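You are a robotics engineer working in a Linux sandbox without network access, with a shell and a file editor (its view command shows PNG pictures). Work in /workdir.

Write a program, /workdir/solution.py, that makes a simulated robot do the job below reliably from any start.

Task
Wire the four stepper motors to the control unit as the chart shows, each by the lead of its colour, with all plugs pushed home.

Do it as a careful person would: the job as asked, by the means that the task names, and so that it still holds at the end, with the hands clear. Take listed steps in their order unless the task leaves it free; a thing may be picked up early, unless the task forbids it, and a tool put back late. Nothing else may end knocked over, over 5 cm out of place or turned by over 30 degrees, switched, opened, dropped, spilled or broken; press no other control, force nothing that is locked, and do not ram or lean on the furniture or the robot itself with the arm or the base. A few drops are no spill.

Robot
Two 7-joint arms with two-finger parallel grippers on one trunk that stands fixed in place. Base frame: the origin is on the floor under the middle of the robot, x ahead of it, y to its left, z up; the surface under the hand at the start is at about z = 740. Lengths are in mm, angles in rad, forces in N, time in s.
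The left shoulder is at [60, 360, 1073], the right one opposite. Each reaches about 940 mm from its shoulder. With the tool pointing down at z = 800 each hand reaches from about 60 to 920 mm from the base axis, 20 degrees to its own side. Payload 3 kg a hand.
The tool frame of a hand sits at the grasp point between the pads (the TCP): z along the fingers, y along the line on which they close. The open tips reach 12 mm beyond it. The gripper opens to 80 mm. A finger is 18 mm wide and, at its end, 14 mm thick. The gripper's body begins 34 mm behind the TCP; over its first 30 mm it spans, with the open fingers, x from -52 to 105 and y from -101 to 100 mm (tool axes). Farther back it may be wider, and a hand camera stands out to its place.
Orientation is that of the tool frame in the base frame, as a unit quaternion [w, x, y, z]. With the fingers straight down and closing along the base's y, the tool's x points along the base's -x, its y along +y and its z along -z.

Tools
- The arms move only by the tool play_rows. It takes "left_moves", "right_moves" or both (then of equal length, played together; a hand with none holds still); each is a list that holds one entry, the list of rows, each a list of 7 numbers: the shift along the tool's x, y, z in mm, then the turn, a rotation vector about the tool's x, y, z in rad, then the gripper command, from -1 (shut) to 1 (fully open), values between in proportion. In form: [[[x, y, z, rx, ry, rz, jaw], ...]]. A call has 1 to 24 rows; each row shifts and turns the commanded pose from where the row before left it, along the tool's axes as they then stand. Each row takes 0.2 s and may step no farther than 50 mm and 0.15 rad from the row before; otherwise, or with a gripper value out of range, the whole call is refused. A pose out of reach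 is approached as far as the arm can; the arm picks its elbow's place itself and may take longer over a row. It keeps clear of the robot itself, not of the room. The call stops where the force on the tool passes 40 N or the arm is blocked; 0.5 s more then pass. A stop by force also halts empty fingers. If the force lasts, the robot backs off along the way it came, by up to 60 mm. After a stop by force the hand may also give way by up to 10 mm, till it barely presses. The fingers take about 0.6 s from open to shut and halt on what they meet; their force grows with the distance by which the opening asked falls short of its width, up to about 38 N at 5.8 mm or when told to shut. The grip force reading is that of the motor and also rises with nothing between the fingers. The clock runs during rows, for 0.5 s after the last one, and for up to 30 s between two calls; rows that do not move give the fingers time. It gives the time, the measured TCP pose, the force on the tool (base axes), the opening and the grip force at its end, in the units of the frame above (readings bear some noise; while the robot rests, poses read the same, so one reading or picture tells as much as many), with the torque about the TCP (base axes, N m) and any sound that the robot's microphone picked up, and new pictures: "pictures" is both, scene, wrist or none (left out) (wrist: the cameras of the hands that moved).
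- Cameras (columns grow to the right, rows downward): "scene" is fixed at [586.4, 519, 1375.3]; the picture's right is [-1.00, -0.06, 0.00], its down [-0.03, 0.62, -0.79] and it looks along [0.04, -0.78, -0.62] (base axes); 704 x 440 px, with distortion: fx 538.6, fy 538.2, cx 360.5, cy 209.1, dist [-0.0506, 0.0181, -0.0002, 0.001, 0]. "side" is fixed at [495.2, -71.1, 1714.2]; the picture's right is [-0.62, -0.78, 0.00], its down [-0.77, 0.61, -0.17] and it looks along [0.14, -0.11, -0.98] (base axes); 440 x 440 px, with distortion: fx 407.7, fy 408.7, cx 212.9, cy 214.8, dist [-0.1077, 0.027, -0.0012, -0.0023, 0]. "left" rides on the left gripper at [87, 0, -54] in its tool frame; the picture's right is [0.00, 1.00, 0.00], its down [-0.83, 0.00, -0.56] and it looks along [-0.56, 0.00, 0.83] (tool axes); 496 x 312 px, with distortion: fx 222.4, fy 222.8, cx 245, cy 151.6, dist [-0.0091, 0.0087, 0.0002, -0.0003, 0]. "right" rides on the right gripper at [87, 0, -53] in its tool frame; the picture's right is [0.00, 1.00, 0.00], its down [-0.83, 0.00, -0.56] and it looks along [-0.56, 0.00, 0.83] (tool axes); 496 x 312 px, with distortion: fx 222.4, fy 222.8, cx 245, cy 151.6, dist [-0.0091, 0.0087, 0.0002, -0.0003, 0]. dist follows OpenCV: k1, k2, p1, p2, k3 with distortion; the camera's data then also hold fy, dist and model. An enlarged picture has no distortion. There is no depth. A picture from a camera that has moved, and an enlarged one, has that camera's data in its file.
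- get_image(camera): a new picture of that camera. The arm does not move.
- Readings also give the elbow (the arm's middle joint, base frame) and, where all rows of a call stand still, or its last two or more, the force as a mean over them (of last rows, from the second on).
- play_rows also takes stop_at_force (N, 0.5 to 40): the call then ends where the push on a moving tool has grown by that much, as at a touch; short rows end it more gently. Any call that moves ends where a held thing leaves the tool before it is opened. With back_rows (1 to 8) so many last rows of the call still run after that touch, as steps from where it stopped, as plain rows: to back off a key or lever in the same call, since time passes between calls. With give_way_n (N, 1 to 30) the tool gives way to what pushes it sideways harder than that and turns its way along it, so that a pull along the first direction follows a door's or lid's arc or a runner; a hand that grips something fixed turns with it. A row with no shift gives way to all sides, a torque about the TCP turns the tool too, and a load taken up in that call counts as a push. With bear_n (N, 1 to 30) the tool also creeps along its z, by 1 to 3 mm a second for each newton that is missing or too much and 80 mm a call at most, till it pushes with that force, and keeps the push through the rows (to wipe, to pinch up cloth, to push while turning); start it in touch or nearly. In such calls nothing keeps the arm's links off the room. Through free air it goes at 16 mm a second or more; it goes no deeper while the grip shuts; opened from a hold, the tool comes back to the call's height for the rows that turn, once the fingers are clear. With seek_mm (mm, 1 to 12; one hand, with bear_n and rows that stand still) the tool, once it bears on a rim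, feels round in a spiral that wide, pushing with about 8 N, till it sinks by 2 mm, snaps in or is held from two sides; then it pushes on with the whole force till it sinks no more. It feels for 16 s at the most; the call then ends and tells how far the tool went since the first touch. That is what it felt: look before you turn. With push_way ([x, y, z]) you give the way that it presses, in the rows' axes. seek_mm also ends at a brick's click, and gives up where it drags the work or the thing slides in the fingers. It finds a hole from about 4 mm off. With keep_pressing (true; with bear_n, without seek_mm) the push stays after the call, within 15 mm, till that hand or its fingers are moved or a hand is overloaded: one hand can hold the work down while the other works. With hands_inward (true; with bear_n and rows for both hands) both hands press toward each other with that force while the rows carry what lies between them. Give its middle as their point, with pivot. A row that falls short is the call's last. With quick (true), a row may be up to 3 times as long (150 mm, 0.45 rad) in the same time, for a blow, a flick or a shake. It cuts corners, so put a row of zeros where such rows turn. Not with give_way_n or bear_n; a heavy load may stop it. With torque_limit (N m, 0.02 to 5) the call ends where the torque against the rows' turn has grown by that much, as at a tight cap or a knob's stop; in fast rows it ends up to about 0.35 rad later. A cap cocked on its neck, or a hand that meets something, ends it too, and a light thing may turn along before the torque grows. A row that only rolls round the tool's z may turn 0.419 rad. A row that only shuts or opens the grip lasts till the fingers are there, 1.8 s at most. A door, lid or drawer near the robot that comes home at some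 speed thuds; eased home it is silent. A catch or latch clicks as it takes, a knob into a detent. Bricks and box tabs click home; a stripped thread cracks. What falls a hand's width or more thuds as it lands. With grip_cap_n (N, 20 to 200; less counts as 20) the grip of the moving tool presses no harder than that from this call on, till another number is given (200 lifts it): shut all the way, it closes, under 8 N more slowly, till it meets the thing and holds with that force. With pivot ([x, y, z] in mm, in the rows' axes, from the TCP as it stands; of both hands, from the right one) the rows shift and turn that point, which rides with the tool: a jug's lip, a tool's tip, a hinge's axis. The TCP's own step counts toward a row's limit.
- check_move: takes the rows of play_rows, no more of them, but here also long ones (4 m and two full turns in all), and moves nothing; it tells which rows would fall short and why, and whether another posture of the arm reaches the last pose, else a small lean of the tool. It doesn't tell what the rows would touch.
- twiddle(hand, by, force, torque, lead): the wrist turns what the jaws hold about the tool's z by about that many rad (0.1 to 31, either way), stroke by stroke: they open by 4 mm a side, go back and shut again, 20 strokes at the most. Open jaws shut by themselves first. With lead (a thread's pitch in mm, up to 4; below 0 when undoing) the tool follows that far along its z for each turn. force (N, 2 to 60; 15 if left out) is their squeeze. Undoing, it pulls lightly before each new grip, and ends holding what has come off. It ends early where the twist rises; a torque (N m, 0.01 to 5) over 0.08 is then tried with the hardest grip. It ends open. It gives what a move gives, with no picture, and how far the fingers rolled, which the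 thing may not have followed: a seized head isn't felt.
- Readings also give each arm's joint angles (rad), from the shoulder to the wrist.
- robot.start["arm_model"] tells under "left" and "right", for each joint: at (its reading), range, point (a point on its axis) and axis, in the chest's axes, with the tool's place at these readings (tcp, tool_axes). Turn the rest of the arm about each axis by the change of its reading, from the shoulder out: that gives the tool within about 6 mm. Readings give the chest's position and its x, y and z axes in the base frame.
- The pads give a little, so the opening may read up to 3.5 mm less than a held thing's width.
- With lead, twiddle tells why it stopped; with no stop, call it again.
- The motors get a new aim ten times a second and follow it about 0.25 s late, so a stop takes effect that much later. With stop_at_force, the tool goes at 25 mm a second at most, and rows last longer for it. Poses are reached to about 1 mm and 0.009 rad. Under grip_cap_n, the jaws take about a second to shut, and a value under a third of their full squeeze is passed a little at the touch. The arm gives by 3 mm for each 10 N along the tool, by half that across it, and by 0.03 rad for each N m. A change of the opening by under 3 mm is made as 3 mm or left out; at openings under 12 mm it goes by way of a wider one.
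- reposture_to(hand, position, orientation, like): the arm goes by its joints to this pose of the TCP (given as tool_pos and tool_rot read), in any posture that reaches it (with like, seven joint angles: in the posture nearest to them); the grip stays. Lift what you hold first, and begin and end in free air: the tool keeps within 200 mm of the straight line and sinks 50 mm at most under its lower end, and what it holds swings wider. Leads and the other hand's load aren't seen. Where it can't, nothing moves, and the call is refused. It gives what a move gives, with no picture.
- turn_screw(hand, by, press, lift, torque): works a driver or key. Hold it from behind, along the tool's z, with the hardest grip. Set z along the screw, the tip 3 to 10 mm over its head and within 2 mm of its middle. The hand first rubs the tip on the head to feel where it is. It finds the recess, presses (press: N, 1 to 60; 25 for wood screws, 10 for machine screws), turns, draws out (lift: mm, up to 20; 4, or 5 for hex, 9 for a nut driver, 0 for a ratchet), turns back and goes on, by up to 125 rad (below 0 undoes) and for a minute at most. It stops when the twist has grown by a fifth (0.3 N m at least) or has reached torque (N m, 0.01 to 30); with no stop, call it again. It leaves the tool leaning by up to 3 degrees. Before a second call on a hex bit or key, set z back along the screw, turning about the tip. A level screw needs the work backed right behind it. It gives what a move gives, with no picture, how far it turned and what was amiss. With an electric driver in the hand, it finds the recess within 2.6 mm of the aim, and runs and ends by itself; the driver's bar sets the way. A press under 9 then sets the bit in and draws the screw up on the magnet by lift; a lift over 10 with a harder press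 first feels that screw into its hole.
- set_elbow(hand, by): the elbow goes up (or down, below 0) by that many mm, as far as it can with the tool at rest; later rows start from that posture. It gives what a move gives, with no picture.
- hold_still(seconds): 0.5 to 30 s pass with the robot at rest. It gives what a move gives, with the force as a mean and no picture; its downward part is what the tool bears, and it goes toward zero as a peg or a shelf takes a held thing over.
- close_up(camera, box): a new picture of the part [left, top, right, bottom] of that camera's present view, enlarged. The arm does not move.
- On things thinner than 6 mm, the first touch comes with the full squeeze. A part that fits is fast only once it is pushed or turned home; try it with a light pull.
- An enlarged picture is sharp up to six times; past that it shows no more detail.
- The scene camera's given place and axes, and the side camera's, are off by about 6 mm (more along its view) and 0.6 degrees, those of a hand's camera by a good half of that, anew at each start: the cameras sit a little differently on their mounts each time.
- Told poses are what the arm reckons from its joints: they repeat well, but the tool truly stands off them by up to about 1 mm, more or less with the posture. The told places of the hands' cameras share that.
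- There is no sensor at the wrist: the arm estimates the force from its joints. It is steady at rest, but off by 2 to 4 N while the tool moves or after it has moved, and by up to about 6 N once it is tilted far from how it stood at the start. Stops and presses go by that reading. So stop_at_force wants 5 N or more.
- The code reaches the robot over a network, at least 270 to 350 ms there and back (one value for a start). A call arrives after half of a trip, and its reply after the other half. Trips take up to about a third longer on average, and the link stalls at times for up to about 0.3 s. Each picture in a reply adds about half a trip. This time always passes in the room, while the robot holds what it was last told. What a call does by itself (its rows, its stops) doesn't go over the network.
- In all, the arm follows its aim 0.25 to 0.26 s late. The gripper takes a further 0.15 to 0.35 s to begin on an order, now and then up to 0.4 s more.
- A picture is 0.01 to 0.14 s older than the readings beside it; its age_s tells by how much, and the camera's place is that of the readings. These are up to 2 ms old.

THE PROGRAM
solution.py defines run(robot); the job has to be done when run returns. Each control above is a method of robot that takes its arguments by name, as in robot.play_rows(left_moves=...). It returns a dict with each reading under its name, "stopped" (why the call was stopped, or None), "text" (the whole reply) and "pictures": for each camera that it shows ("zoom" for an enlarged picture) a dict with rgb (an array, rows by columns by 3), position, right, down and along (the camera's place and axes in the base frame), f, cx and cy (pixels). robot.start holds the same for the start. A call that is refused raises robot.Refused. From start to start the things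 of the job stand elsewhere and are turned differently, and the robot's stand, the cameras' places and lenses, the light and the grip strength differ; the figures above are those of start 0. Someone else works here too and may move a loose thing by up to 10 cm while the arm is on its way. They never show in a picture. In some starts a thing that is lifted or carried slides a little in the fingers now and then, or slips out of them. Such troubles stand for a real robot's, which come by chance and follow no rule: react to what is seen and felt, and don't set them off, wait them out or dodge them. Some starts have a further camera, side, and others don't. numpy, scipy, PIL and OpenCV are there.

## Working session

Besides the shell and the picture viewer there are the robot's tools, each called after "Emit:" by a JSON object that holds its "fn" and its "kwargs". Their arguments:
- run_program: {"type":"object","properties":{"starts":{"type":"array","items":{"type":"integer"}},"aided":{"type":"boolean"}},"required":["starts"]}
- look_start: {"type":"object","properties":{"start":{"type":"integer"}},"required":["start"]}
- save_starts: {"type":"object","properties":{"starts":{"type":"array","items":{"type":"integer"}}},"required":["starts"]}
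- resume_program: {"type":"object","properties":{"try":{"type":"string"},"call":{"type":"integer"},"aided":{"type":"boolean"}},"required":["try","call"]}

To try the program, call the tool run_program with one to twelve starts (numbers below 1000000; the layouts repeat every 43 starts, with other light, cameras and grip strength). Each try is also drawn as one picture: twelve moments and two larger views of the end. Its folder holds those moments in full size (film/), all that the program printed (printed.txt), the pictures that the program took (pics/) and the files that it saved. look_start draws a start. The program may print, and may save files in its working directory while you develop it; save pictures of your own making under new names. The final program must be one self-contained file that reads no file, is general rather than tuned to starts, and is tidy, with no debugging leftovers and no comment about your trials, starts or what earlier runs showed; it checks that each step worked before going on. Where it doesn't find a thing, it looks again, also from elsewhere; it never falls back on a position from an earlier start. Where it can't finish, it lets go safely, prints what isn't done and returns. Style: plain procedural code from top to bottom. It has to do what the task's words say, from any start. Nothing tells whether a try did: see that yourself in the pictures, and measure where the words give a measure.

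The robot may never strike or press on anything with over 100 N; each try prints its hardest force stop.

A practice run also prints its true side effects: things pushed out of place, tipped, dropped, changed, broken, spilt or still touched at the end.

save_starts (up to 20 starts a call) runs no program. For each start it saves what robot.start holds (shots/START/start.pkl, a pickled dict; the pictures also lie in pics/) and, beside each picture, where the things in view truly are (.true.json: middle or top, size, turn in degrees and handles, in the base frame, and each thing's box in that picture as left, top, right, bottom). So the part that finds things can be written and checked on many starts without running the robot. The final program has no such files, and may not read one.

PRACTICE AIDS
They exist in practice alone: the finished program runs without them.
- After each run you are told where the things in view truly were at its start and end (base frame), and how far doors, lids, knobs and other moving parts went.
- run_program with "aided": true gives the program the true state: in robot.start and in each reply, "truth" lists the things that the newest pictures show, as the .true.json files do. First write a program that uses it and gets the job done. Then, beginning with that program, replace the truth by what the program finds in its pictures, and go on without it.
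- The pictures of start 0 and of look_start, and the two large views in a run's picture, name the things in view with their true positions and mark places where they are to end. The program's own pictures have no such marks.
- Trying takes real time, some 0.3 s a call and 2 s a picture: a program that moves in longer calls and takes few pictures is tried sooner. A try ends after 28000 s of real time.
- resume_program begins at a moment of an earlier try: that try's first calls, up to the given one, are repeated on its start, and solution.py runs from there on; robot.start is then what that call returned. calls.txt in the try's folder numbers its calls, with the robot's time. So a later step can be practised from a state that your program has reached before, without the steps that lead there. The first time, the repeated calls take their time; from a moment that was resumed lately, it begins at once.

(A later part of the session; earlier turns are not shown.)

```bash
cd /workdir && cat src/1_head.py src/2_geometry.py src/4_robot.py
```

```text
"""Wire four stepper motors to a control unit, one coloured lead each.

Lengths are in mm. A pose is a pair (position, rotation matrix) in the base frame.
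Rig axes: the origin is on the table under the middle of the control unit's face, x goes into the
sockets, y to the robot's left, z up. Plug axes: the origin is where the nose leaves the body,
x goes along the nose, y across the wide side. A socket goes by its y in rig axes.
"""
import contextlib
import itertools

import cv2
import numpy as np
from scipy import ndimage
from scipy.optimize import linear_sum_assignment
from scipy.spatial.transform import Rotation

HANDS = ("left", "right")
SIDE = {"left": 1, "right": -1}
SHOULDER = {hand: np.array([60., 360. * SIDE[hand], 1073.]) for hand in HANDS}
HUES = {"red": 2, "green": 138, "blue": 221, "yellow": 47, "teal": 193}
CHROMA = {"red": (1, -.5, -.5), "green": (-.5, 1, -.5), "blue": (-.5, -.5, 1), "yellow": (.5, .5, -1),
          "teal": (-1, .5, .5)}
LEADS = ("red", "green", "blue", "yellow")
UP = np.array([0., 0., 1.])
FINGERS_DOWN = np.diag([-1., 1., -1.])

TABLE_Z = 740.
PORTS = (66., 22., -22., -66.)
MOTORS = (220., 150., -150., -220.)
SOCKET_Z = 40.
RIM_SIZE, RIM_WIDTH = (13.65, 9.85), .7
UNIT_BOX = ((0., -97., 11.), (60.5, 97., 67.5))
BODY_BOX = ((-26., -8., -6.5), (0., 8., 6.5))
NOSE_LENGTH = 10.1
TAIL_END = (-35., 0., 0.)
CABLE_STEP, CABLE_STEPS = 6., 64

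MOST_STEPS, MOST_IDLE_SURVEYS = 40, 3
CLOSE_HEIGHT, CLEAR_HEIGHT = 80., 130.
SIGHTING_OFFSETS = ((-24, 0, -7), (-28, 0, -11), (-22, 0, -7), (-26, 0, -13), (-24, 0, -9))
SURVEY_STOPS = (((-170, 90, 200, -6), (-170, -90, 200, -6), (-75, 0, 175, -18)),
                ((-230, -130, 150, 10), (-230, 0, 150, 10), (-230, 130, 150, 10)))


# ---------------------------------------------------------------- geometry

def turn(axis, degrees):
    return Rotation.from_euler(axis, degrees, degrees=True).as_matrix()


def hand_rotation(yaw, tilt=0., roll=0.):
    """Fingers down, with the camera looking along yaw; a positive tilt points the fingers forward."""
    return turn("z", yaw) @ turn("x", roll) @ turn("y", -tilt) @ FINGERS_DOWN


def heading(direction):
    return np.degrees(np.arctan2(direction[1], direction[0]))


def wrap(degrees):
    return (degrees + 180) % 360 - 180


def angle_between(first, second):
    return np.degrees(Rotation.from_matrix(first.T @ second).magnitude())


def to_base(pose, points):
    return pose[0] + np.asarray(points, float) @ pose[1].T


def to_local(pose, points):
    return (np.asarray(points, float) - pose[0]) @ pose[1]


def compose(first, second):
    return to_base(first, second[0]), first[1] @ second[1]


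def inverse(pose):
    return -pose[1].T @ pose[0], pose[1].T


def distances(points, others):
    """For each point, how far the nearest of the others is."""
    gaps = np.reshape(points, (-1, 1, 3)) - np.reshape(others, (-1, 3))
    return np.linalg.norm(gaps, axis=2).min(axis=1, initial=np.inf)


def nearest(point, others):
    return distances(point, others)[0]


def resampled(line, count):
    """So many points, evenly spaced along a line of points."""
    along = np.r_[0, np.cumsum(np.linalg.norm(np.diff(line, axis=0), axis=1))]
    return np.column_stack([np.interp(np.linspace(0, along[-1], count), along, column) for column in line.T])


def lattice(*axes):
    return np.stack(np.meshgrid(*axes, indexing="ij"), -1).reshape(-1, len(axes)).astype(float)


def rounded_box(box, radius):
    """Points whose convex hull is a box with rounded edges."""
    low, high = np.array(box[0]) + radius, np.array(box[1]) - radius
    ways = lattice((0, 1), (0, 1), (0, 1))[1:]
    ways /= np.linalg.norm(ways, axis=1, keepdims=True)
    return np.vstack([np.where(signs > 0, high, low) + radius * ways * signs
                      for signs in lattice((-1, 1), (-1, 1), (-1, 1))])


BODY = rounded_box(BODY_BOX, 1.1)
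NOSE = np.vstack([lattice((0, NOSE_LENGTH - 1.5), (-5.9, 5.9), (-4.07, 4.07)),
                  lattice((NOSE_LENGTH,), (-5., 5.), (-3.17, 3.17))])
TAIL = np.vstack([lattice((-26,), (-4, 4), (-4, 4)), lattice((-35,), (-3, 3), (-3, 3))])
UNIT = rounded_box(UNIT_BOX, 2.)


# ---------------------------------------------------------------- pictures

def camera_pose(view):
    return np.asarray(view["position"], float), np.column_stack([view["right"], view["down"], view["along"]])


def project(view, points):
    local = to_local(camera_pose(view), points)
    depth = np.maximum(local[..., 2], 1.)
    x, y = local[..., 0] / depth, local[..., 1] / depth
    if "dist" in view:
        k1, k2, p1, p2, k3 = view["dist"]
        r = np.minimum(x * x + y * y, 4.)
        gain = 1 + r * (k1 + r * (k2 + r * k3))
        x, y = (x * gain + 2 * p1 * x * y + p2 * (r + 2 * x * x),
                y * gain + 2 * p2 * x * y + p1 * (r + 2 * y * y))
    return np.stack([view["cx"] + view["f"] * x, view["cy"] + view.get("fy", view["f"]) * y], -1)


def pixels_per_mm(view, point):
    return view["f"] / max((point - view["position"]) @ view["along"], 1.)


def in_picture(view, pixels, margin=0.):
    height, width = view["rgb"].shape[:2]
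    return np.all((pixels >= margin) & (pixels <= np.array([width, height]) - 1 - margin), axis=-1)


def sample(image, pixels):
    return ndimage.map_coordinates(image, [pixels[..., 1], pixels[..., 0]], order=1, mode="nearest")


def table_grey(view):
    """The colour of the table, taken as the median of the picture's unsaturated middle tones."""
    pixels = view["rgb"][:view["rgb"].shape[0] * 2 // 3:2, ::2].reshape(-1, 3).astype(float)
    plain = pixels[(np.ptp(pixels, axis=1) < .3 * pixels.max(axis=1)) & (pixels.max(axis=1) > 30)]
    return np.median(plain, axis=0) if len(plain) else np.full(3, 90.)


def balanced(view):
    """The picture with the table's grey as one."""
    return (view["rgb"] / view["grey"]).astype(np.float32)


def blurred(image, sigma):
    return cv2.GaussianBlur(np.float32(image), (0, 0), sigma)


def hsv(view, sigma):
    return cv2.split(cv2.cvtColor(blurred(balanced(view), sigma), cv2.COLOR_RGB2HSV))


def colour_masks(view):
    hue, saturation, value = hsv(view, .6)
    masks = {name: (abs(wrap(hue - centre)) < (20 if name == "green" else 11)) & (value > .3)
             & (saturation > {"yellow": .58, "red": .42}.get(name, .36)) for name, centre in HUES.items()}
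    masks["white"] = (saturation < .25) & (value > 1.3)
    return masks


# ---------------------------------------------------------------- moving and looking

def tool_pose(job, hand):
    w, x, y, z = job["readings"][hand + "_tool_rot"]
    return np.array(job["readings"][hand + "_tool_pos"], float), Rotation.from_quat([x, y, z, w]).as_matrix()


def opening(job, hand):
    return job["readings"][hand + "_grip_width"]


def steps_needed(start, goal, speed):
    return int(max(np.linalg.norm(goal[0] - start[0]) / (speed * .2), angle_between(start[1], goal[1]) / 7.5)) + 1


def rows_between(start, goal, count, jaw):
    step = Rotation.from_matrix(start[1].T @ goal[1]).as_rotvec() / count
    shift = start[1].T @ (goal[0] - start[0]) / count
    return [[*Rotation.from_rotvec(-k * step).apply(shift).tolist(), *step.tolist(), jaw] for k in range(count)]


def still_rows(job, hand, count):
    return [[0., 0., 0., 0., 0., 0., job["jaw"][hand]]] * count


def play(job, rows, **options):
    """Play rows for one hand or both. Returns whether they ran to their end."""
    for first in range(0, len(next(iter(rows.values()))), 24):
        reply = job["robot"].play_rows(**{hand + "_moves": [part[first:first + 24]] for hand, part in rows.items()},
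                                       **options)
        job["readings"] = reply
        if reply["stopped"]:
            if 'changed' not in reply['stopped'] and 'sank' not in reply['stopped']: log('  STOP',reply['t'],reply['stopped'],[(h,reply[h+'_joint angles'],reply[h+'_tool_pos']) for h in rows]) #DEV
            return False
    return True


def move(job, paths, speed=170., settle=0, **options):
    """Take each hand through its list of poses, all hands in step. Returns whether nothing stopped them."""
    rows = {hand: [] for hand in paths}
    starts = {hand: tool_pose(job, hand) for hand in paths}
    for poses in zip(*paths.values()):
        goals = dict(zip(paths, poses))
        count = max(steps_needed(starts[hand], goals[hand], speed) for hand in paths)
        for hand in paths:
            rows[hand] += rows_between(starts[hand], goals[hand], count, job["jaw"][hand])
        starts = goals
    return play(job, {hand: part + still_rows(job, hand, settle) for hand, part in rows.items()}, **options)


def aim_jaws(job, hand, width):
    """Set the opening that the next rows of this hand will ask for."""
    job["jaw"][hand] = width / 40. - 1


def set_jaws(job, hand, width):
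    aim_jaws(job, hand, width)
    play(job, {hand: still_rows(job, hand, 2)})


def raised(pose, height):
    """The same pose, at least so high over the table."""
    return np.array([*pose[0][:2], max(pose[0][2], TABLE_Z + height)]), pose[1]


def turning_path(hand, start, goal):
    """Poses from start to goal that turn the hand the way round that its wrist allows."""
    yaws = [wrap(heading(pose[1][:, 1]) - 90 + 70 * SIDE[hand]) for pose in (start, goal)]
    if abs(yaws[1] - yaws[0]) < 150:
        return [goal]
    return [((start[0] + goal[0]) / 2, hand_rotation(np.mean(yaws) - 70 * SIDE[hand])), goal]


def wrist_offset(hand, tool):
    return to_base(tool, [0, 0, -207]) - SHOULDER[hand]


def elbow_swing(job, hand):
    """How far the elbow is out of the upright plane through shoulder and wrist."""
    across = np.cross(UP, wrist_offset(hand, tool_pose(job, hand)))
    return abs(across @ (job["readings"][hand + "_elbow"] - SHOULDER[hand])) / np.linalg.norm(across)


def raise_elbow(job, hand):
    """Bring back an elbow that has swung aside; high over the table, if need be, by a new posture of the arm."""
    with contextlib.suppress(job["robot"].Refused):
        if elbow_swing(job, hand) > 40:
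            job["readings"] = job["robot"].set_elbow(hand=hand, by=200)
        tool = tool_pose(job, hand)
        if elbow_swing(job, hand) > 70 and tool[0][2] > TABLE_Z + 160:
            log('  REPOSTURE',hand,round(elbow_swing(job, hand)),job['readings'][hand+'_joint angles'])
            bearing, yaw = np.radians([heading(wrist_offset(hand, tool)), heading(tool[1][:, 1]) - 90])
            like = [-SIDE[hand] * bearing, .3, 0., 2., 0., .9, SIDE[hand] * (yaw - bearing)]
            job["readings"] = job["robot"].reposture_to(hand=hand, position=tool[0].tolist(), like=like,
                                                        orientation=list(job["readings"][hand + "_tool_rot"]))
            log('  ->',round(elbow_swing(job, hand)),job['readings'][hand+'_joint angles'])


def travel(job, hand, goal, height, speed=170., settle=0):
    """Go up to a height, across, and down to the goal. Returns whether nothing stopped the hand."""
    start = raised(tool_pose(job, hand), height)
    if not move(job, {hand: [start, *turning_path(hand, start, raised(goal, height))]}, speed):
        return False
    raise_elbow(job, hand)
    return move(job, {hand: [goal]}, speed / 2, settle)


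def withdraw(job, hand):
    """Take a hand straight up out of the cables' reach and unwind its wrist; its next rows open it wide."""
    above = raised(tool_pose(job, hand), CLEAR_HEIGHT)
    if tool_pose(job, hand)[0][2] < above[0][2] - 5:
        move(job, {hand: [above, *turning_path(hand, above, (above[0], FINGERS_DOWN))[:-1]]}, speed=100.)
    aim_jaws(job, hand, 80)


def park(job, hand):
    """Take an empty hand away to its own side, well over the table."""
    withdraw(job, hand)
    move(job, {hand: [(np.array([520., 420. * SIDE[hand] - 40, TABLE_Z + 250]), FINGERS_DOWN)]}, speed=220.)


def clear_for(job, hand):
    """Take the other hand out of this one's way."""
    park(job, HANDS[hand == "left"])


def as_view(job, hand, picture):
    """A hand camera's picture with the tool's pose, the table's grey and the camera's true place."""
    view = dict(picture, tool=compose(camera_pose(picture), inverse(job["mount"][hand])), grey=job["grey"][hand])
    view["position"] = picture["position"] + view["tool"][1] @ job["camera_error"][hand]
    return view


def look_from(job, goals):
    """Move both hands and take a picture with each."""
    move(job, {hand: [pose] for hand, pose in goals.items()}, speed=200., settle=1)
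    views = []
    for hand in goals:
        raise_elbow(job, hand)
        picture = job["robot"].get_image(camera=hand)["pictures"][hand]
        job["grey"][hand] = table_grey(picture)
        views.append(as_view(job, hand, picture))
    return views


def look_closely(job, hand, points, margin):
    """An enlarged picture from a hand's camera that shows these points with a margin in mm."""
    view = dict(job["robot"].start["pictures"][hand])
    tool = tool_pose(job, hand)
    place, axes = compose(tool, job["mount"][hand])
    view.update(zip(("right", "down", "along"), axes.T), position=place + tool[1] @ job["camera_error"][hand])
    pixels = project(view, points)
    size = np.array(view["rgb"].shape[1::-1], float)
    span = np.ptp(pixels, axis=0) + 2 * margin * pixels_per_mm(view, np.mean(points, axis=0))
    span = size * np.clip(max(span / size), 1 / 6, .9)
    corner = np.clip((pixels.min(axis=0) + pixels.max(axis=0) - span) / 2, 0, size - span)
    reply = job["robot"].close_up(camera=hand, box=[*corner.tolist(), *(corner + span).tolist()])
    return as_view(job, hand, reply["pictures"]["zoom"])


def new_job(robot):
    job = {"robot": robot, "readings": robot.start, "jaw": dict.fromkeys(HANDS, 1.), "mount": {}, "grey": {},
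           "camera_error": {hand: np.zeros(3) for hand in HANDS}, "plugged": {}, "tried": []}
    for hand in HANDS:
        job["mount"][hand] = compose(inverse(tool_pose(job, hand)), camera_pose(robot.start["pictures"][hand]))
        job["grey"][hand] = table_grey(robot.start["pictures"][hand])
    return job


def find_cameras_and_rig(job):
    """Measure where the hands' cameras sit and where the rig stands. Returns whether that worked."""
    for ahead, aside in ((560, -50), (620, -130), (520, 30), (600, 80)):
        views = look_from(job, {hand: (np.array([ahead, aside + 170. * SIDE[hand], TABLE_Z + 250]), FINGERS_DOWN)
                                for hand in HANDS})
        errors = [camera_error(view, opening(job, hand)) for hand, view in zip(HANDS, views)]
        if any(error is None for error in errors):
            continue
        for hand, view, error in zip(HANDS, views, errors):
            job["camera_error"][hand] = job["camera_error"][hand] + error
            view["position"] = view["position"] + view["tool"][1] @ error
        job["rig"] = find_rig(views)
        if job["rig"] is not None:
            return True
    return False
```

```bash
cd /workdir && cat src/5b_survey.py src/6a_grasp.py
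```

```text
# ---------------------------------------------------------------- surveying the leads

def survey_views(job, stops):
    """Pictures of the table in front of the rig. A stop gives both hands' place in rig axes and their tilt."""
    for hand in HANDS:
        withdraw(job, hand)
    views = []
    for x, y, height, tilt in stops:
        views += look_from(job, {hand: compose(job["rig"], (np.array([x, y + 165. * SIDE[hand], height]),
                                                            hand_rotation(0, tilt))) for hand in HANDS})
    return views


def visible(view, pixels):
    """Whether pixels lie in a hand camera's picture, off the open fingers."""
    return in_picture(view, pixels, 1) & ((pixels[..., 1] < 200) | (abs(pixels[..., 0] - view["cx"]) < 70))


def mean_over_views(views, layer, points):
    total, count = 0., 0.
    for view in views:
        pixels = project(view, points)
        seen = visible(view, pixels)
        total, count = total + seen * sample(view["layers"][layer], pixels), count + seen
    return total / np.maximum(count, 2)


def read_table(job, views):
    """Find the table's front edge and any yellow line that is painted on it."""
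    for view in views:
        saturation = hsv(view, 1)[1]
        view["layers"] = {"yellow": np.float32(colour_masks(view)["yellow"]), "floor": np.float32(saturation > .3)}
    xs, ys = np.arange(-265., -10), np.arange(-400., 400)
    points = to_base(job["rig"], lattice(xs, ys, (0,)))
    floor = np.percentile(mean_over_views(views, "floor", points).reshape(len(xs), -1)[:, 150:600], 15, axis=1) > .3
    floor &= xs < -100
    job["table_edge"] = xs[floor].max() if floor.any() else xs[0]
    yellow = mean_over_views(views, "yellow", points).reshape(len(xs), -1)[xs > job["table_edge"]]
    painted = ndimage.binary_opening(np.median(yellow, axis=0) > .3, np.ones(9))
    job["paint"] = ys[ndimage.binary_dilation(painted, np.ones(9))]


def add_layers(job, view):
    """Give a view the maps that the search for plugs and cables reads."""
    hue, saturation, value = hsv(view, .6)
    masks = dict(colour_masks(view), dark=value < .55)
    if len(job["paint"]):
        line = lattice(np.arange(job["table_edge"], 150, .5), np.arange(job["paint"][0], job["paint"][-1], .5), (0,))
        pixels = project(view, to_base(job["rig"], line)).round().astype(int)
        pixels = pixels[in_picture(view, pixels)]
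        masks["yellow"][pixels[:, 1], pixels[:, 0]] = False
    view["layers"] = {name: blurred(mask, .8) for name, mask in masks.items()}
    for colour in LEADS:
        tint = np.exp(-(wrap(hue - HUES[colour]) / (22 if colour == "green" else 13)) ** 2)
        tint *= np.clip((saturation - .15) / .45, 0, 1) * (value > .25)
        view["layers"]["thin " + colour] = np.minimum(1.4 * cv2.morphologyEx(
            blurred(tint, 1.2), cv2.MORPH_TOPHAT, cv2.getStructuringElement(cv2.MORPH_ELLIPSE, (13, 13))), 1)
        view["layers"]["thick " + colour] = blurred(masks[colour], 3)


def lumps(job, views, colour):
    """Places in front of the rig where the views agree on something of this colour that is thicker than a cable."""
    grid = lattice(np.arange(job["table_edge"] + 8, 4, 4), np.arange(-440, 380, 4), np.arange(7, 60, 5))
    points = to_base(job["rig"], grid)
    thickness = mean_over_views(views, "thick " + colour, points)
    points = points[np.argsort(-thickness)[:np.sum(thickness > .55)]]
    middles = []
    while len(points):
        middles.append(points[0])
        points = points[np.linalg.norm((points - points[0]) * [1, 1, .6], axis=1) > 14]
    return middles


def body_middle(plug):
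    return to_base(plug, [-13, 0, 0])


def upright(plug):
    """Of a plug's two poses that look the same, the one with its z up."""
    return plug if plug[1][2, 2] >= 0 else (plug[0], plug[1] @ turn("x", 180))


def socket_pose(job, socket):
    return compose(job["rig"], (np.array([1., socket, SOCKET_Z]), np.eye(3)))


def free_sockets(job, colour):
    return [socket for socket in job["wiring"][colour] if socket not in job["plugged"]]


def plug_likeness(views, colour, centres, rotations):
    """How well the views show a loose plug with its body's middle at each centre, turned in each way."""
    parts = ((colour, 1., lattice((-10, 0, 10), (-5, 5), (0,))), ("white", .6, lattice((19, 21), (-3, 3), (2,))),
             ("dark", .25, lattice((-17, -20), (0,), (1,))), (colour, -.6, lattice((-8, 8), (-16, 16), (0,))))
    axes = rotations.transpose(0, 2, 1)
    return sum(weight * mean_over_views(views, layer, centres[:, None, None] + points @ axes).mean(axis=-1)
               for layer, weight, points in parts)


def fit_plug(views, colour, guess, spread, reaches, noise):
    """A plug's pose, and the share of its body's and its nose's outline that fits."""
    pose, shares = fit_pose(guess, spread, lambda at, reach: [
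        edge for view in views for edge in plug_edges(view, at, reach, colour)], reaches, noise)
    return pose, np.mean(shares[::2]), np.mean(shares[1::2])


def plug_near(views, colour, middle, yaws):
    """The plug that fits best near a place, and how sure that is, from 0 to about 3."""
    rotations = np.array([turn("z", yaw) @ turn("y", pitch) for yaw in yaws for pitch in (-25, 0, 25)])
    centres = middle + lattice(*[(-4, 0, 4)] * 3)
    centres[:, 2] = np.maximum(centres[:, 2], TABLE_Z + 6.5)
    likeness = plug_likeness(views, colour, centres, rotations) - .05 * abs(rotations[:, 2, 0])
    i, k = np.unravel_index(likeness.argmax(), likeness.shape)
    guess = centres[i] + 13 * rotations[k][:, 0], rotations[k]
    near = [view for view in views if visible(view, project(view, to_base(guess, [[10, 0, 0], [-26, 0, 0]]))).all()]
    if likeness[i, k] < .9 or not near:
        return guess, likeness[i, k]
    pose, body_share, nose_share = fit_plug(near, colour, guess, (4, 4, 4, 12, 12, 12), (5, 4, 3, 2), .7)
    likeness = plug_likeness(views, colour, body_middle(pose)[None], pose[1][None])[0, 0]
    return upright(pose), likeness + body_share + nose_share / 2


def trace_cable(views, colour, plug):
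    """Follow a cable from a plug's tail for its whole length. Returns its points and how well they show."""
    bends = np.radians(lattice((-26, -14, -6, 0, 6, 14, 26), (-14, -6, 0, 6, 14)))
    paths = to_base(plug, TAIL_END + lattice((0,), (-2, 0, 2), (-2, 0, 2)))[:, None]
    angles = np.tile([np.arctan2(-plug[1][1, 0], -plug[1][0, 0]), np.arcsin(-plug[1][2, 0])], (len(paths), 1))
    scores = np.zeros(len(paths))
    for _ in range(CABLE_STEPS):
        parents = np.repeat(np.arange(len(paths)), len(bends))
        yaw, climb = (angles[:, None] + bends).reshape(-1, 2).T
        ends = paths[parents, -1] + CABLE_STEP * np.column_stack([np.cos(yaw) * np.cos(climb),
                                                                  np.sin(yaw) * np.cos(climb), np.sin(climb)])
        totals = (scores[parents] + mean_over_views(views, "thin " + colour, ends) - .3 * climb ** 2
                  - np.tile(bends ** 2 @ [1, 2], len(paths)) - .1 * np.maximum(TABLE_Z + 1 - ends[:, 2], 0))
        order = np.argsort(-totals)[:2000]
        cells = np.column_stack([ends / 1.5, 4 * yaw, 4 * climb])[order].round()
        keep = order[np.sort(np.unique(cells, axis=0, return_index=True)[1])[:120]]
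        paths = np.concatenate([paths[parents[keep]], ends[keep, None]], axis=1)
        angles, scores = np.column_stack([yaw, climb])[keep], totals[keep]
    return np.maximum(paths[0], [-np.inf, -np.inf, TABLE_Z + 2]), scores[0] / CABLE_STEPS


def joined(first, second):
    """One cable from the first halves of its traces from either end."""
    return np.vstack([first[:CABLE_STEPS // 2 + 1], second[CABLE_STEPS // 2::-1]])


def shows_in(job, views, colour, socket):
    """For each view that has a socket in sight, how much of a plug of this colour it shows there."""
    points = to_base(socket_pose(job, socket), lattice((-22, -16, -10), (-4, 4), (0,)))
    return [sample(view["layers"][colour], project(view, points)).mean() for view in views
            if visible(view, project(view, points)).all()]


def read_lead(job, views, colour, middles):
    """A lead's cable and its loose ends, each with its plug's pose, the cable from there on, and the other plug."""
    seated = [socket_pose(job, socket) for socket in job["wiring"][colour] if socket in job["plugged"]]
    taken = [body_middle(socket_pose(job, socket)) for socket in job["plugged"]]
    if len(seated) == 2:
        return joined(*(trace_cable(views, colour, plug)[0] for plug in seated)), []
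    stuck = [socket_pose(job, socket) for socket in free_sockets(job, colour)
             if np.mean(shows_in(job, views, colour, socket) or [0]) > .7]
    found = [(shifted(plug, np.r_[-2., np.zeros(5)]), 5.) for plug in stuck]
    taken += [body_middle(plug) for plug in stuck]
    for middle in middles:
        if nearest(middle, taken + [body_middle(plug) for plug, _ in found]) > 14:
            plug, sure = plug_near(views, colour, middle, range(0, 360, 12))
            if sure > 2 and nearest(body_middle(plug), taken) > 15:
                found.append((plug, sure))
    if not seated and not found:
        return np.zeros((0, 3)), []
    first = seated[0] if seated else max(found, key=lambda pair: pair[1])[0]
    cable, shows = trace_cable(views, colour, first)
    way = (cable[-2] - cable[-5]) / np.linalg.norm(cable[-2] - cable[-5])
    middle = cable[-1] + 22 * way
    traced = plug_near(views, colour, middle, heading(way) + np.arange(-36, 37, 12))
    doubles_back = np.mean(distances(cable[-20:] * [1, 1, 0], cable[:-30] * [1, 1, 0]) < 4) > .5
    if not doubles_back and nearest(body_middle(traced[0]), taken) > 15:
        found.append(traced)
    second, sure = max((pair for pair in found if nearest(body_middle(pair[0]), body_middle(first)) > 12),
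                       key=lambda pair: pair[1] + (nearest(body_middle(pair[0]), middle) < 25), default=(traced[0], 0))
    if sure > 1.7:
        cable = joined(cable, trace_cable(views, colour, second)[0])
    ends = [] if seated else [{"colour": colour, "plug": first, "other": second, "cable": cable, "seen": True}]
    if sure > 1.7 or shows > .45 and not doubles_back and to_local(job["rig"], middle)[0] > job["table_edge"] + 15:
        ends.append({"colour": colour, "plug": second, "other": first, "cable": cable[::-1], "seen": sure > 1.7})
    return cable, ends


def overhang(job, views, colour):
    """A piece of this colour's cable that runs to the table's front edge, or None."""
    ways = np.array([turn("z", yaw)[:, 0] for yaw in range(-50, 51, 10)])
    starts = lattice((job["table_edge"] + 5,), np.arange(-400, 300, 1.5), (2, 6, 10))
    pieces = to_base(job["rig"], starts[:, None, None] + ways[:, None] * np.arange(0, 25, 3)[:, None]).reshape(-1, 9, 3)
    shows = mean_over_views(views, "thin " + colour, pieces).mean(axis=1)
    log('   overhang',colour,shows.max().round(2),to_local(job['rig'],pieces[shows.argmax(),4]).round())
    return pieces[shows.argmax()] if shows.max() > .5 else None


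def account_for_seated(job, views):
    """Strike off any seated plug that the views no longer show, and hide the others from the search for loose ones."""
    for socket, seat in list(job["plugged"].items()):
        plug, colour = socket_pose(job, socket), seat["colour"]
        if max(shows_in(job, views, colour, socket) or [1]) < .1:
            log('  MISSING',socket)
            del job["plugged"][socket]
            continue
        for view, layer in itertools.product(views, (colour, "thick " + colour)):
            cv2.fillConvexPoly(view["layers"][layer], np.int32(outline(view, plug, BODY, 5.)[2].round()), 0.)


def unbroken(views, colour, piece):
    """How well a cable's colour shows along a short piece at its worst: little where another cable lies on it."""
    shares = []
    for view in views:
        pixels = project(view, piece)
        if visible(view, pixels).all():
            normal = (pixels[-1] - pixels[0]) @ [[0, 1], [-1, 0]]
            band = pixels + np.linspace(-2.5, 2.5, 11)[:, None, None] * normal / np.linalg.norm(normal)
            profile = sample(balanced(view) @ CHROMA[colour], band).max(axis=0)
            shares.append(profile.min() / max(np.median(profile), .05))
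    return np.mean(shares) if shares else 1.


def covered_leads(views, cables):
    """Of these cables by colour, the ones that another of them lies on."""
    covered = set()
    for pair in itertools.combinations(cables, 2):
        lines = [resampled(cables[colour], 4 * CABLE_STEPS) for colour in pair]
        gaps = np.linalg.norm(lines[0][:, None, :2] - lines[1][:, :2], axis=2)
        crossings, count = ndimage.label(gaps < 2.5, np.ones((3, 3)))
        for indices in ndimage.minimum_position(gaps, crossings, range(1, count + 1)):
            share, colour = min((unbroken(views, colour, line[max(index - 10, 0):index + 11]), colour)
                                for colour, line, index in zip(pair, lines, indices))
            if share < .6:
                covered.add(colour)
    return covered


def read_scene(job, views):
    """The leads' cables by colour, their loose ends, those that lie under others or hang off, and other things."""
    if "paint" not in job:
        job["rig"] = refit_rig(views, job["rig"], (4, 3, 2)) or job["rig"]
        read_table(job, views)
    for view in views:
        add_layers(job, view)
    account_for_seated(job, views)
    scene = {"views": views, "cables": {}, "ends": [], "things": [], "overhangs": {}}
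    for colour in LEADS:
        middles = lumps(job, views, colour)
        cable, ends = read_lead(job, views, colour, middles)
        scene["ends"] += ends
        piece = overhang(job, views, colour) if len(ends) < len(free_sockets(job, colour)) else None
        if piece is not None:
            scene["overhangs"][colour] = piece
        if len(cable):
            scene["cables"][colour] = cable
            scene["things"] += [middle for middle in middles if middle[2] < TABLE_Z + 20
                                and nearest(middle, cable) > 14 and nearest(middle, cable[[0, -1]]) > 50]
    scene["covered"] = covered_leads(views, {colour: cable for colour, cable in scene["cables"].items()
                                             if len(free_sockets(job, colour)) == 2})
    return scene


def plugs_seen(scene):
    return sum(end["seen"] for end in scene["ends"])


def survey(job):
    """Find the leads. While a loose plug is missing, look again from other places."""
    scenes = []
    for stops in SURVEY_STOPS:
        scenes.append(read_scene(job, survey_views(job, stops)))
        if plugs_seen(scenes[-1]) + len(job["plugged"]) == 2 * len(LEADS):
            break
    return max(scenes, key=plugs_seen)


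# ---------------------------------------------------------------- choosing a grasp

HAND_BODY = np.vstack([lattice((-21, 0, 21), np.linspace(-102, 102, 21), (-34,)),
                       lattice((-24, 24), (-102, 102), (-48,)), lattice((-30, 30), np.linspace(-95, 95, 11), (-90,)),
                       lattice((-52, -40, -29), (-17, 0, 17), (-46,)),
                       lattice((96,), (-13, 13), (-50,)), lattice((77, 109), (-13, 13), (-64,))])
PLUG_POINTS = np.vstack([lattice(np.linspace(-26, 0, 5), (-8, 0, 8), (6.5,)), lattice((9,), (-5, 5), (4,)),
                         [[-33, 0, 3]]])
FINGER_POINTS = np.vstack([lattice((-8.5, 8.5), (0, 14), (12,)), lattice((-9.5, 9.5), (0, 14.5), (10, -6)),
                           lattice((-10.5, 10.5), (26,), (-25,))])


def finger_points(width):
    half = FINGER_POINTS + [0, width / 2, 0]
    return np.vstack([half, half * [1, -1, 1]])


def rig_boxes(job):
    """What the hand must stay clear of, as the lower and upper corners of boxes in rig axes."""
    boxes = [((-1, -250, -50), (70, 250, 11)), ((0, -97, -50), UNIT_BOX[1])]
    for y in MOTORS:
        boxes += [((0, y - 13, -50), (16, y + 13, 53)), ((14, y - 22, -50), (58, y + 22, 68)),
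                  ((26, y - 9, -50), (46, y + 9, 96))]
    for socket in job["plugged"]:
        boxes.append(((-34, socket - 8, -50), (0, socket + 8, SOCKET_Z + 6.5)))
    return np.array(boxes, float)


def rig_clearance(job, tool, width):
    points = to_local(job["rig"], to_base(tool, np.vstack([HAND_BODY, finger_points(width)])))[:, None]
    boxes = rig_boxes(job)
    return np.maximum(boxes[:, 0] - points, points - boxes[:, 1]).max(axis=2).min()


def reach_margin(hand, tool):
    """How far the arm is from being stretched out, in mm; below zero also where the wrist can't turn so far."""
    offset = wrist_offset(hand, tool)
    along = offset @ tool[1][:, 2]
    twist = wrap(SIDE[hand] * (heading(tool[1][:, 1]) - 90 - heading(offset)) + 45)
    return min(719 - np.hypot(np.sqrt(offset @ offset - along ** 2) - 88, along), 2 * (140 - abs(twist)))


def obstacles(scene, colour, piece, end):
    """Points along the cables and points on solid things, but for a piece of one cable and for one end's plug."""
    cables = [np.zeros((0, 3))]
    for other, cable in scene["cables"].items():
        points = resampled(cable, 2 * CABLE_STEPS)
        cables.append(points[(distances(points, cable) < 10) & ((distances(points, piece) > 7) | (other != colour))])
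    solids = [to_base(other["plug"], PLUG_POINTS) for other in scene["ends"] if other is not end]
    solids += [thing + lattice((-7, 7), (-7, 7), (0,)) for thing in scene["things"]]
    return np.vstack(cables), np.vstack([np.zeros((0, 3)), *solids])


def finger_room(points, tool, width):
    """How far points lie outside of the space that the open fingers sweep, or enclose, on their way down."""
    across = tool[1][:, 1] * [1, 1, 0] / np.linalg.norm(tool[1][:2, 1])
    ahead = np.array([across[1], -across[0], 0])
    x, y, z = ((points - to_base(tool, [0, 0, 12])) @ np.column_stack([ahead, across, UP])).T
    lean = np.maximum(z, 0) * np.tan(np.arcsin(ahead @ tool[1][:, 2]))
    outside = [abs(x + lean / 2) - 9.5 - abs(lean) / 2, abs(y) - width / 2 - 14.5 - np.clip(.6 * (z - 18), 0, 12), -z]
    return np.max(outside, axis=0).min(initial=50.)


def crowding(job, cables, solids, tool, width):
    """The cost of what lies in the way of a grasp, and of having tried it before."""
    clearance = rig_clearance(job, tool, width)
    if clearance < 2:
        return np.inf
    return (max(0., 5 - clearance) / 2 + 1.2 * max(0., 5 - finger_room(cables, tool, width))
            + 4 * max(0., 2 - finger_room(solids, tool, width)) + 8 * np.sum(distances(job["tried"], tool[0]) < 8))


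def above_table(tool, width, gap):
    """The tool drawn back along its fingers till they are a gap over the table, and by how much it rose."""
    rise = max(0., TABLE_Z + gap - to_base(tool, finger_points(width))[:, 2].min())
    return (tool[0] + rise * tool[1][:, 2] / tool[1][2, 2], tool[1]), rise


def held_pose(tool, plug):
    """Where a plug will be, in tool axes, once the pads have shut on it."""
    pitch = np.degrees(np.arcsin(plug[1][:, 0] @ tool[1][:, 2]))
    return to_local(tool, plug[0]) * [1, 0, 1], FINGERS_DOWN @ turn("y", pitch)


def tool_for(target, held, offset):
    """The tool's pose that puts the held plug at an offset from a target pose."""
    return compose((to_base(target, offset), target[1]), inverse(held))


def best_grip(job, scene, end, plug, socket, hands):
    """The cheapest grip on a plug's body, nose away from the camera, by a hand that reaches any socket given."""
    cables, solids = obstacles(scene, end["colour"], end["cable"][:6], end)
    yaw, pitch, lean = Rotation.from_matrix(plug[1]).as_euler("ZYX", degrees=True)
    best = {"cost": np.inf}
    for back, gap, tilt, roll, skew in itertools.product((13.8, 17), (22, 19.5), (11, 5, 0, 17, 24),
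                                                         (0, -4, 4, -8, 8, -12, 12), (0, -12, 12, -22, 22)):
        cost = (back - 13.8) + (22 - gap) + (abs(tilt - 11) + abs(roll)) / 6 + (abs(skew) + abs(lean - roll)) / 8
        if abs(lean - roll) > 24 or cost > best["cost"]:
            continue
        width = gap + .42 * abs(skew) + .15 * abs(lean - roll)
        rotation = hand_rotation(yaw + skew, tilt + np.clip(-pitch, -20, 6), roll)
        tool, rise = above_table((to_base(plug, [-back, 0, 0]) - 7.5 * rotation[:, 2], rotation), width, .6)
        if rise + abs(roll) / 7 > 7.3:
            continue
        cost += rise / 2 + crowding(job, cables, solids, tool, width)
        seated = tool_for(socket_pose(job, socket), held_pose(tool, plug), [0, 0, 0]) if socket else tool
        if cost >= best["cost"] or socket and rig_clearance(job, seated, 26) < 1.5:
            continue
        for hand in hands:
            margin = min(reach_margin(hand, tool), reach_margin(hand, seated))
            total = cost + max(0., 40 - margin) / 15
            if margin > 4 and total < best["cost"]:
                best = {"cost": total, "hand": hand, "tool": tool, "width": width}
    return best
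```

```bash
cd /workdir && cat src/6b_drag.py src/6c_plan.py src/9_run.py src/8_log.py
```

```text
# ---------------------------------------------------------------- foreseeing how a lead moves

LINKS = 27
PLUG_FRICTION, CABLE_FRICTION = 1.1e-3, 8e-5
MOMENTS = np.linspace(0, 1, 11)[1:]
DRAG_LIFT, LOOP_LIFT = 10., 35.
HAUL_ARC = np.array([[-10., 20., 170.], [-25., 120., 125.], [-50., 160., 55.]])


def flat(job, points):
    """Points seen from above, as complex numbers in rig axes."""
    return to_local(job["rig"], points) @ [1, 1j, 0]


def lifted(job, places, heights):
    return to_base(job["rig"], np.stack(np.broadcast_arrays(places.real, places.imag, heights), -1))


def lying_plug(job, front, back):
    """The pose of a plug that lies on the table with the two ends of its body at these places."""
    return lifted(job, front, 6.5), job["rig"][1] @ turn("z", np.angle(front - back, deg=True))


def chain_of(end):
    """The joints of a chain that stands for a lead, from this end on. Its first and last link are the plugs."""
    line = np.vstack([to_base(end["plug"], [-26, 0, 0]), end["cable"], to_base(end["other"], [-26, 0, 0])])
    return np.vstack([end["plug"][0], resampled(line, LINKS - 1), end["other"][0]])


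def slide(job, end, link, middles, directions, caught):
    """How a lead slides over the table while one link is led along several tracks, and after it is let go.

    The chain is springy, rubs on the table and stops at the rig. It rests in the shape of a U, or as it
    lies if it is caught on something. The link's middles and directions come by moment and track; the
    joints are returned by moment and track as well.
    """
    chain = chain_of(end)
    joints = np.tile(flat(job, chain), (middles.shape[1], 1))
    lengths, angles = abs(np.diff(joints[0])), np.unwrap(np.angle(np.diff(joints[0])))
    state = np.tile(np.r_[joints[0, 0].real, joints[0, 0].imag, angles], (len(joints), 1))
    bending = np.column_stack([np.zeros((LINKS - 1, 2)), np.diff(np.eye(LINKS), axis=0)])
    rest = np.exp(-((np.arange(LINKS - 1) - (LINKS - 2) / 2) / 2.9) ** 4)
    rest *= np.pi / rest.sum() * np.sign(angles[LINKS // 2 + 3] - angles[LINKS // 2 - 3])
    rest = np.diff(angles) if caught else rest
    stiffness = bending.T @ bending + np.diag([0, 0] + [.05] * LINKS)
    low, behind = chain[:, 2] < TABLE_Z + 12, np.tri(LINKS + 1, LINKS, -1)
    friction = CABLE_FRICTION * low
    friction[[0, 1, -2, -1]] = PLUG_FRICTION
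    if len(free_sockets(job, end["colour"])) == 1:
        friction[-2:] = 1.
    course, moved = [joints], .3
    for moment in range(len(middles) + 4):
        led = (abs(np.arange(LINKS + 1) - link - .5) < 1) & (moment < len(middles))
        rubbing = friction * ((abs(np.arange(LINKS + 1) - link - .5) > 5) | ~led.any()) + 1e-7
        goals = joints.copy()
        if led.any():
            goals[:, led] = middles[moment, :, None] + np.outer(directions[moment], [-.5, .5]) * lengths[link]
        for _ in range(6):
            weights = np.where(led, .05, rubbing / (moved + .01)) * np.ones(joints.shape)
            wall = .01 * ((joints.real > -2) & (abs(joints.imag) < 250) & low)
            pull = weights * (goals - joints) - wall * (joints.real + 2)
            turning = behind * (1j * lengths * np.exp(1j * state[:, 2:]))[:, None]
            motion = np.concatenate([np.broadcast_to([1, 1j], (*joints.shape, 2)), turning], axis=2)
            motion = np.concatenate([motion.real, motion.imag], axis=1)
            spring = (rest - state @ bending.T) @ bending
            forces = np.hstack([pull.real, pull.imag])[:, None] @ motion + spring[:, None]
            resistance = (motion.transpose(0, 2, 1) * np.hstack([weights + wall, weights])[:, None]) @ motion
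            state = state + np.linalg.solve(resistance + stiffness, forces.transpose(0, 2, 1))[..., 0]
            joints = state[:, :2] @ [[1], [1j]] + (lengths * np.exp(1j * state[:, 2:])) @ behind.T
            moved = abs(joints - course[-1])
        course.append(joints)
    return np.array(course)


def is_caught(job, end):
    """Whether something holds a lead as it lies, since left to itself it would spring elsewhere."""
    course = slide(job, end, 0, np.zeros((0, 1)), np.zeros((0, 1)), False)
    return abs(course[-1] - course[0]).max() > 30


def cable_pinches(job, scene, colour, piece):
    """Ways to pinch a piece of a lead's cable, each with its cost, hand, tool pose and opening."""
    place, way, pinches = piece.mean(axis=0), piece[-1] - piece[0], []
    cables, solids = obstacles(scene, colour, piece, None)
    for about in (0, 180):
        best = {"cost": 18.}
        for tilt, skew in itertools.product((0, 11), (0, -15, 15, -30, 30, -45, 45)):
            rotation, width = hand_rotation(heading(way) + about + skew, tilt), 16 + (skew / 12) ** 2
            tool, _ = above_table((place - 6 * rotation[:, 2], rotation), width, 0.)
            hand = max(HANDS, key=lambda hand: reach_margin(hand, tool))
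            cost = (tilt / 11 + abs(skew) / 10 + max(0., 60 - reach_margin(hand, tool)) / 10
                    + max(0., place[2] - TABLE_Z - 12) / 5 + crowding(job, cables, solids, tool, width))
            if cost < best["cost"] and reach_margin(hand, tool) > 10:
                best = {"cost": cost, "hand": hand, "tool": tool, "width": width, "piece": piece,
                        "direction": heading(way) + skew}
        pinches += [best] if "tool" in best else []
    return pinches


def holds_on(job, scene, end):
    """Ways to take hold of a lead by one of its links, the cheapest first."""
    chain = chain_of(end)
    grip = best_grip(job, scene, end, end["plug"], None, HANDS) if end["seen"] else {}
    holds = [dict(grip, link=0, direction=heading(grip["tool"][1][:, 1]) + 90)] if "tool" in grip else []
    for link in range(2, LINKS - 7):
        piece = resampled(chain[link - 1:link + 3], 13)[2:-2]
        if flat(job, piece[4]).real > job["table_edge"] + 5 and nearest(piece[4], end["cable"]) < 5:
            holds += [dict(pinch, link=link, cost=pinch["cost"] + link / 5)
                      for pinch in cable_pinches(job, scene, end["colour"], piece)]
    return sorted(holds, key=lambda hold: hold["cost"])


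def lying_cost(job, others, plug, socket):
    """How awkward a plug would be to take to its socket from this pose, with a margin for a poor forecast."""
    x, y, _ = to_local(job["rig"], body_middle(plug))
    yaw = heading(plug[1][:, 0])
    tool = np.append(body_middle(plug)[:2], TABLE_Z + 13), hand_rotation(yaw, 11)
    seated = tool_for(socket_pose(job, socket), (np.array([-14., 0., 12.]), FINGERS_DOWN @ turn("y", 24)), [0, 0, 0])
    margin = max(min(reach_margin(hand, tool), reach_margin(hand, seated) + 20) for hand in HANDS)
    astray = abs(wrap(yaw - heading(job["rig"][1][:, 0])))
    return (max(0., x + 55 + min(60., astray)) / 3 + max(0., astray - 125) / 4
            + max(0., job["table_edge"] + 50 - x) + max(0., abs(y) - 250) + max(0., 25 - margin)
            + max(0., 14 - finger_room(others, tool, 22)) / 1.5 + abs(y - socket) / 60)


def brushing(course, places, reach):
    """For each track, how much closer than a reach, and than before, the lead comes to these places."""
    gaps = np.minimum(abs(course[..., None] - places).min(axis=2), reach)
    return (gaps[0] - gaps.min(axis=0)).max(axis=1, initial=0.)


def rings(lines, places):
    """For each line, whether it lies around any of these places."""
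    return np.any(abs(np.diff(np.unwrap(np.angle(lines[:, None] - places[:, None]))).sum(axis=2)) > 4, axis=1)


def rings_a_thing(job, scene, colour):
    return rings(flat(job, scene["cables"][colour])[None], flat(job, np.reshape(scene["things"], (-1, 3))))[0]


def other_ends(scene, colour):
    return [end for end in scene["ends"] if end["colour"] != colour]


def side_effects(job, scene, end, course, aloft):
    """For each track, the cost of what the lead sweeps along or ends around, and of how far it leaves the table."""
    things = flat(job, np.reshape(scene["things"], (-1, 3)))
    plugs = flat(job, np.reshape([body_middle(other["plug"]) for other in other_ends(scene, end["colour"])], (-1, 3)))
    beyond = np.maximum(job["table_edge"] + np.r_[40, 40, np.full(LINKS - 3, 8), 40, 40] - course.real, 0).max(axis=2)
    landing = np.maximum(26 - abs(course[-1][:, aloft, None] - things), 0).max(axis=(1, 2), initial=0.)
    return (2.5 * (brushing(course[..., ~aloft], things, 22) + landing) + 70 * rings(course[-1], things)
            + .4 * brushing(course, plugs, 16) + .8 * (beyond.max(axis=0) - beyond[0]))


def passable(job, hold, path):
    return all(reach_margin(hold["hand"], pose) > 10 and rig_clearance(job, pose, hold["width"]) > 2 for pose in path)


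def best_drag(job, scene, end, socket, limit):
    """The cheapest way, under a limit, to draw a plug to where it is easy to grip, and its lead off any thing."""
    joints = flat(job, chain_of(end))
    anchored = len(free_sockets(job, end["colour"])) == 1
    lift = LOOP_LIFT if rings_a_thing(job, scene, end["colour"]) else DRAG_LIFT
    others = np.vstack(obstacles(dict(scene, ends=other_ends(scene, end["colour"])), end["colour"], end["cable"], None))
    ways, lengths, swings = lattice(np.radians(np.arange(0, 360, 30)), (25, 50, 85, 130), np.radians([-35, 0, 35])).T
    best, links, caught = {"cost": limit}, [], is_caught(job, end)
    for hold in holds_on(job, scene, end):
        link, tool = hold["link"], hold["tool"]
        if hold["cost"] > best["cost"] or len(links) == 8 or link in links or (
                lift == LOOP_LIFT and nearest(tool[0], scene["things"]) > 45):
            continue
        links.append(link)
        shifts, start = lengths * np.exp(1j * ways), joints[link:link + 2].mean()
        slack = max(.8 * abs(np.diff(joints[link:-1])).sum(), abs(start - joints[-2])) if anchored else np.inf
        possible = np.flatnonzero((abs(start + shifts - joints[-2]) < slack) & ((start + shifts).real < -20))
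        direction = np.radians(hold["direction"] - heading(job["rig"][1][:, 0]))
        course = slide(job, end, link, start + np.outer(MOMENTS, shifts[possible]),
                       np.exp(1j * (direction + np.outer(MOMENTS, swings[possible]))), caught)
        aloft = (abs(np.arange(LINKS + 1) - link - .5) < 7) & (lift == LOOP_LIFT)
        costs = (hold["cost"] + lengths[possible] / 25 + 2 * abs(swings[possible])
                 + side_effects(job, scene, end, course, aloft))
        for cost, shape, k in zip(costs, course[-1], possible):
            if cost < best["cost"]:
                own = np.vstack([lifted(job, shape[5:], 10.), lifted(job, (shape[5:] + shape[4:-1]) / 2, 10.)])
                cost += lying_cost(job, np.vstack([others, own]), lying_plug(job, *shape[:2]), socket)
            if cost < best["cost"]:
                path = [(tool[0] + share * (lifted(job, shifts[k], 0.) - job["rig"][0]) + lift * UP,
                         turn("z", share * np.degrees(swings[k])) @ tool[1]) for share in np.linspace(0, 1, 6)]
                if link == 0:
                    path.append((path[-1][0] + (3 - lift) * UP, path[-1][1]))
                hits = [finger_room(others, pose, 4 if link else 16) < 0 for pose in path[1:]]
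                cost += (1 - np.argmax(hits) / len(hits)) * lengths[k] / 5 * any(hits)
                if cost < best["cost"] and passable(job, hold, path):
                    best = dict(hold, cost=cost, path=path)
                    best.update(log=(link, int(np.degrees(ways[k])), int(lengths[k]), int(np.degrees(swings[k])), lift, show(job, lying_plug(job, *shape[:2]))), shape=shape) #DEV
    return best


def best_haul(job, scene, colour):
    """A way to haul in a lead that hangs over the table's edge: up towards the rig, then down to one side."""
    piece = scene["overhangs"][colour]
    y = next((socket for socket in job["wiring"][colour] if socket in job["plugged"]), flat(job, piece[0]).imag)
    outward = np.sign(sum(job["wiring"][colour]))
    for pinch in sorted(cable_pinches(job, scene, colour, piece), key=lambda pinch: pinch["cost"]):
        for side, hand in itertools.product((outward, -outward), HANDS):
            arc = to_base(job["rig"], HAUL_ARC * [1, side, 1] + [0, y, 0])
            path = [(place, pinch["tool"][1]) for place in (pinch["tool"][0] + LOOP_LIFT * UP, *arc)]
            if abs(flat(job, arc[-1]).imag) < 320 and passable(job, dict(pinch, hand=hand), [pinch["tool"], *path]):
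                return dict(pinch, hand=hand, path=path, colour=colour)
    return None


# ---------------------------------------------------------------- choosing the next step

def in_mouth(job, plug, socket):
    return np.all(abs(to_local(socket_pose(job, socket), plug[0]) + [5, 0, 0]) < [9, 7, 11])


def is_long(job, colour):
    return np.ptp(job["wiring"][colour]) > 160


def socket_for(job, end):
    """The socket that a loose end belongs in: the one that it sticks in, or else the one that leaves no loop."""
    sockets = sorted(free_sockets(job, end["colour"]))
    for socket in sockets:
        if in_mouth(job, end["plug"], socket):
            return socket
    left = (end["plug"][0] - end["other"][0]) @ np.cross(UP, end["plug"][1][:, 0] + end["other"][1][:, 0]) > 0
    return sockets[-1] if left else sockets[0]


def delay_for(job, scene, end, socket):
    """How much sooner other steps should come.

    A long lead spans the table once it is in, and a short one roofs over what lies between its sockets. So
    the short leads go into their motors first, then the long leads are wired, and then the short ones. A
    lead that lies under another one waits for that.
    """
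    colour = end["colour"]
    if in_mouth(job, end["plug"], socket):
        return -20.
    if len(free_sockets(job, colour)) == 1:
        return 0. if is_long(job, colour) else 90.
    if is_long(job, colour):
        return (16. if socket in PORTS else 12.) + 18 * (colour in scene["covered"])
    return (35. if socket in PORTS else 10.) + 18 * (colour in scene["covered"])


def hindrance(job, scene, end, socket):
    """The cost of the plugs that should go first and that this lead will roof over once the end is in."""
    colour = end["colour"]
    urgent = [other for other in other_ends(scene, colour)
              if is_long(job, other["colour"]) or len(free_sockets(job, other["colour"])) == 2]
    places = flat(job, np.reshape([body_middle(other["plug"]) for other in urgent], (-1, 3)))
    if len(free_sockets(job, colour)) == 2:
        return 12. * np.any((places.real > -130) & (abs(places.imag - socket) < 26))
    ys = job["wiring"][colour]
    inside = places.real > -190 + 120 * ((places.imag - np.mean(ys)) / (np.ptp(ys) / 2 + 25)) ** 2
    return 18. * np.sum(inside & (abs(places.imag - np.mean(ys)) < np.ptp(ys) / 2 + 25))


def choose_step(job, scene):
    """The best next step: to plug an end in, or to drag or haul a lead first. None if there is no way on."""
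    for colour in scene["overhangs"]:
        haul = best_haul(job, scene, colour)
        if haul:
            return haul
    best = {"cost": np.inf}
    for end in sorted(scene["ends"], key=lambda end: delay_for(job, scene, end, socket_for(job, end))):
        socket = socket_for(job, end)
        delay = delay_for(job, scene, end, socket)
        if delay >= best["cost"]:
            break
        step = best_grip(job, scene, end, end["plug"], socket, HANDS) if end["seen"] else {"cost": np.inf}
        effort = step["cost"] + max(0., step["cost"] - 12) + 70 * rings_a_thing(job, scene, end["colour"])
        cost = delay + effort + hindrance(job, scene, end, socket)
        log('   grip',end['colour'],socket,show(job,end['plug']),delay,round(step['cost'],1),round(cost,1))
        anchored = len(free_sockets(job, end["colour"])) == 1
        delay += 0 if anchored else 10
        if effort > 9 and delay < best["cost"] and not in_mouth(job, end["plug"], socket):
            drag = best_drag(job, scene, end, socket, min(effort - 5, 150.))
            log('   drag',end['colour'],socket,round(drag['cost'],1),drag.get('log'))
            if "path" in drag:
                step, cost = drag, min(cost, delay + drag["cost"] / (4 if anchored else 2))
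        if cost < best["cost"]:
            best = dict(step, cost=cost, end=end, colour=end["colour"], socket=socket)
    return best if "end" in best else None


# ---------------------------------------------------------------- the job

def all_plugged(job):
    return len(job["plugged"]) == 2 * len(LEADS)


def take_step(job, scene, step):
    """Carry out a step, and end with an empty hand also if the robot refuses a move on the way."""
    hand = step["hand"]
    log('DO','drag' if 'path' in step else 'plug',step['colour'],NAME.get(step.get('socket'),'HAUL'),hand,round(step['cost'],1),step.get('log',''))
    clear_for(job, hand)
    try:
        if "path" in step:
            drag_clear(job, scene, step)
        else:
            plug_in(job, scene, step)
    except job["robot"].Refused as refusal:
        print(f"A move was refused: {refusal}")
        if job["jaw"][hand] == -1:
            put_down(job, hand)
    job["tried"].append(step["tool"][0])


def wire_up(job):
    """Survey the table and take the best step, over and over, till all plugs are home or nothing helps."""
    idle = 0
    for _ in range(MOST_STEPS):
        scene = survey(job)
        dump(job,'s%02d'%_,scene); log('==',_,'t',job['readings']['t'],*[NAME[s] for s in job['plugged']]) #DEV
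        step = choose_step(job, scene)
        idle = 0 if step else idle + 1
        if step:
            take_step(job, scene, step)
        if all_plugged(job):
            check_seated(job)
        if all_plugged(job) or idle == MOST_IDLE_SURVEYS:
            return


def report(job):
    """Print what isn't done."""
    if "wiring" not in job:
        print("Not done: no lead is plugged in, as the rig or its chart could not be made out.")
        return
    for colour in LEADS:
        for socket in free_sockets(job, colour):
            print(f"Not done: the {colour} lead is not plugged into its {'port' if socket in PORTS else 'motor'}.")
    if all_plugged(job):
        print("All four motors are wired, with all plugs pushed home.")


def run(robot):
    job = new_job(robot)
    try:
        if find_cameras_and_rig(job) and read_wiring(job):
            wire_up(job)
    except robot.Refused as refusal:
        print(f"A move was refused: {refusal}")
    for hand in HANDS:
        with contextlib.suppress(robot.Refused):
            park(job, hand)
    report(job)
import pickle,os
def log(*a):
    if os.path.exists('src'): print(*a)
    else: print(*a,file=open('log.txt','a'))
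def show(job,pose):
    p=compose(inverse(job['rig']),pose); return '(%.0f %.0f %.0f|%.0f %.0f %.0f)'%(*p[0],*Rotation.from_matrix(p[1]).as_euler('ZYX',degrees=True))
def dump(job,name,sc): pickle.dump(({k:v for k,v in job.items() if k not in('robot','readings')},dict(sc,views=[{k:v for k,v in w.items() if k!='layers'} for w in sc['views']])),open(name+'.pkl','wb'))


NAME=dict(zip((220,150,-150,-220,66,22,-22,-66),'Z X E Y M1 M2 M3 M4'.split()))

def force(job, hand):
    return np.array(job["readings"][hand + "_contact_force"], float)
```

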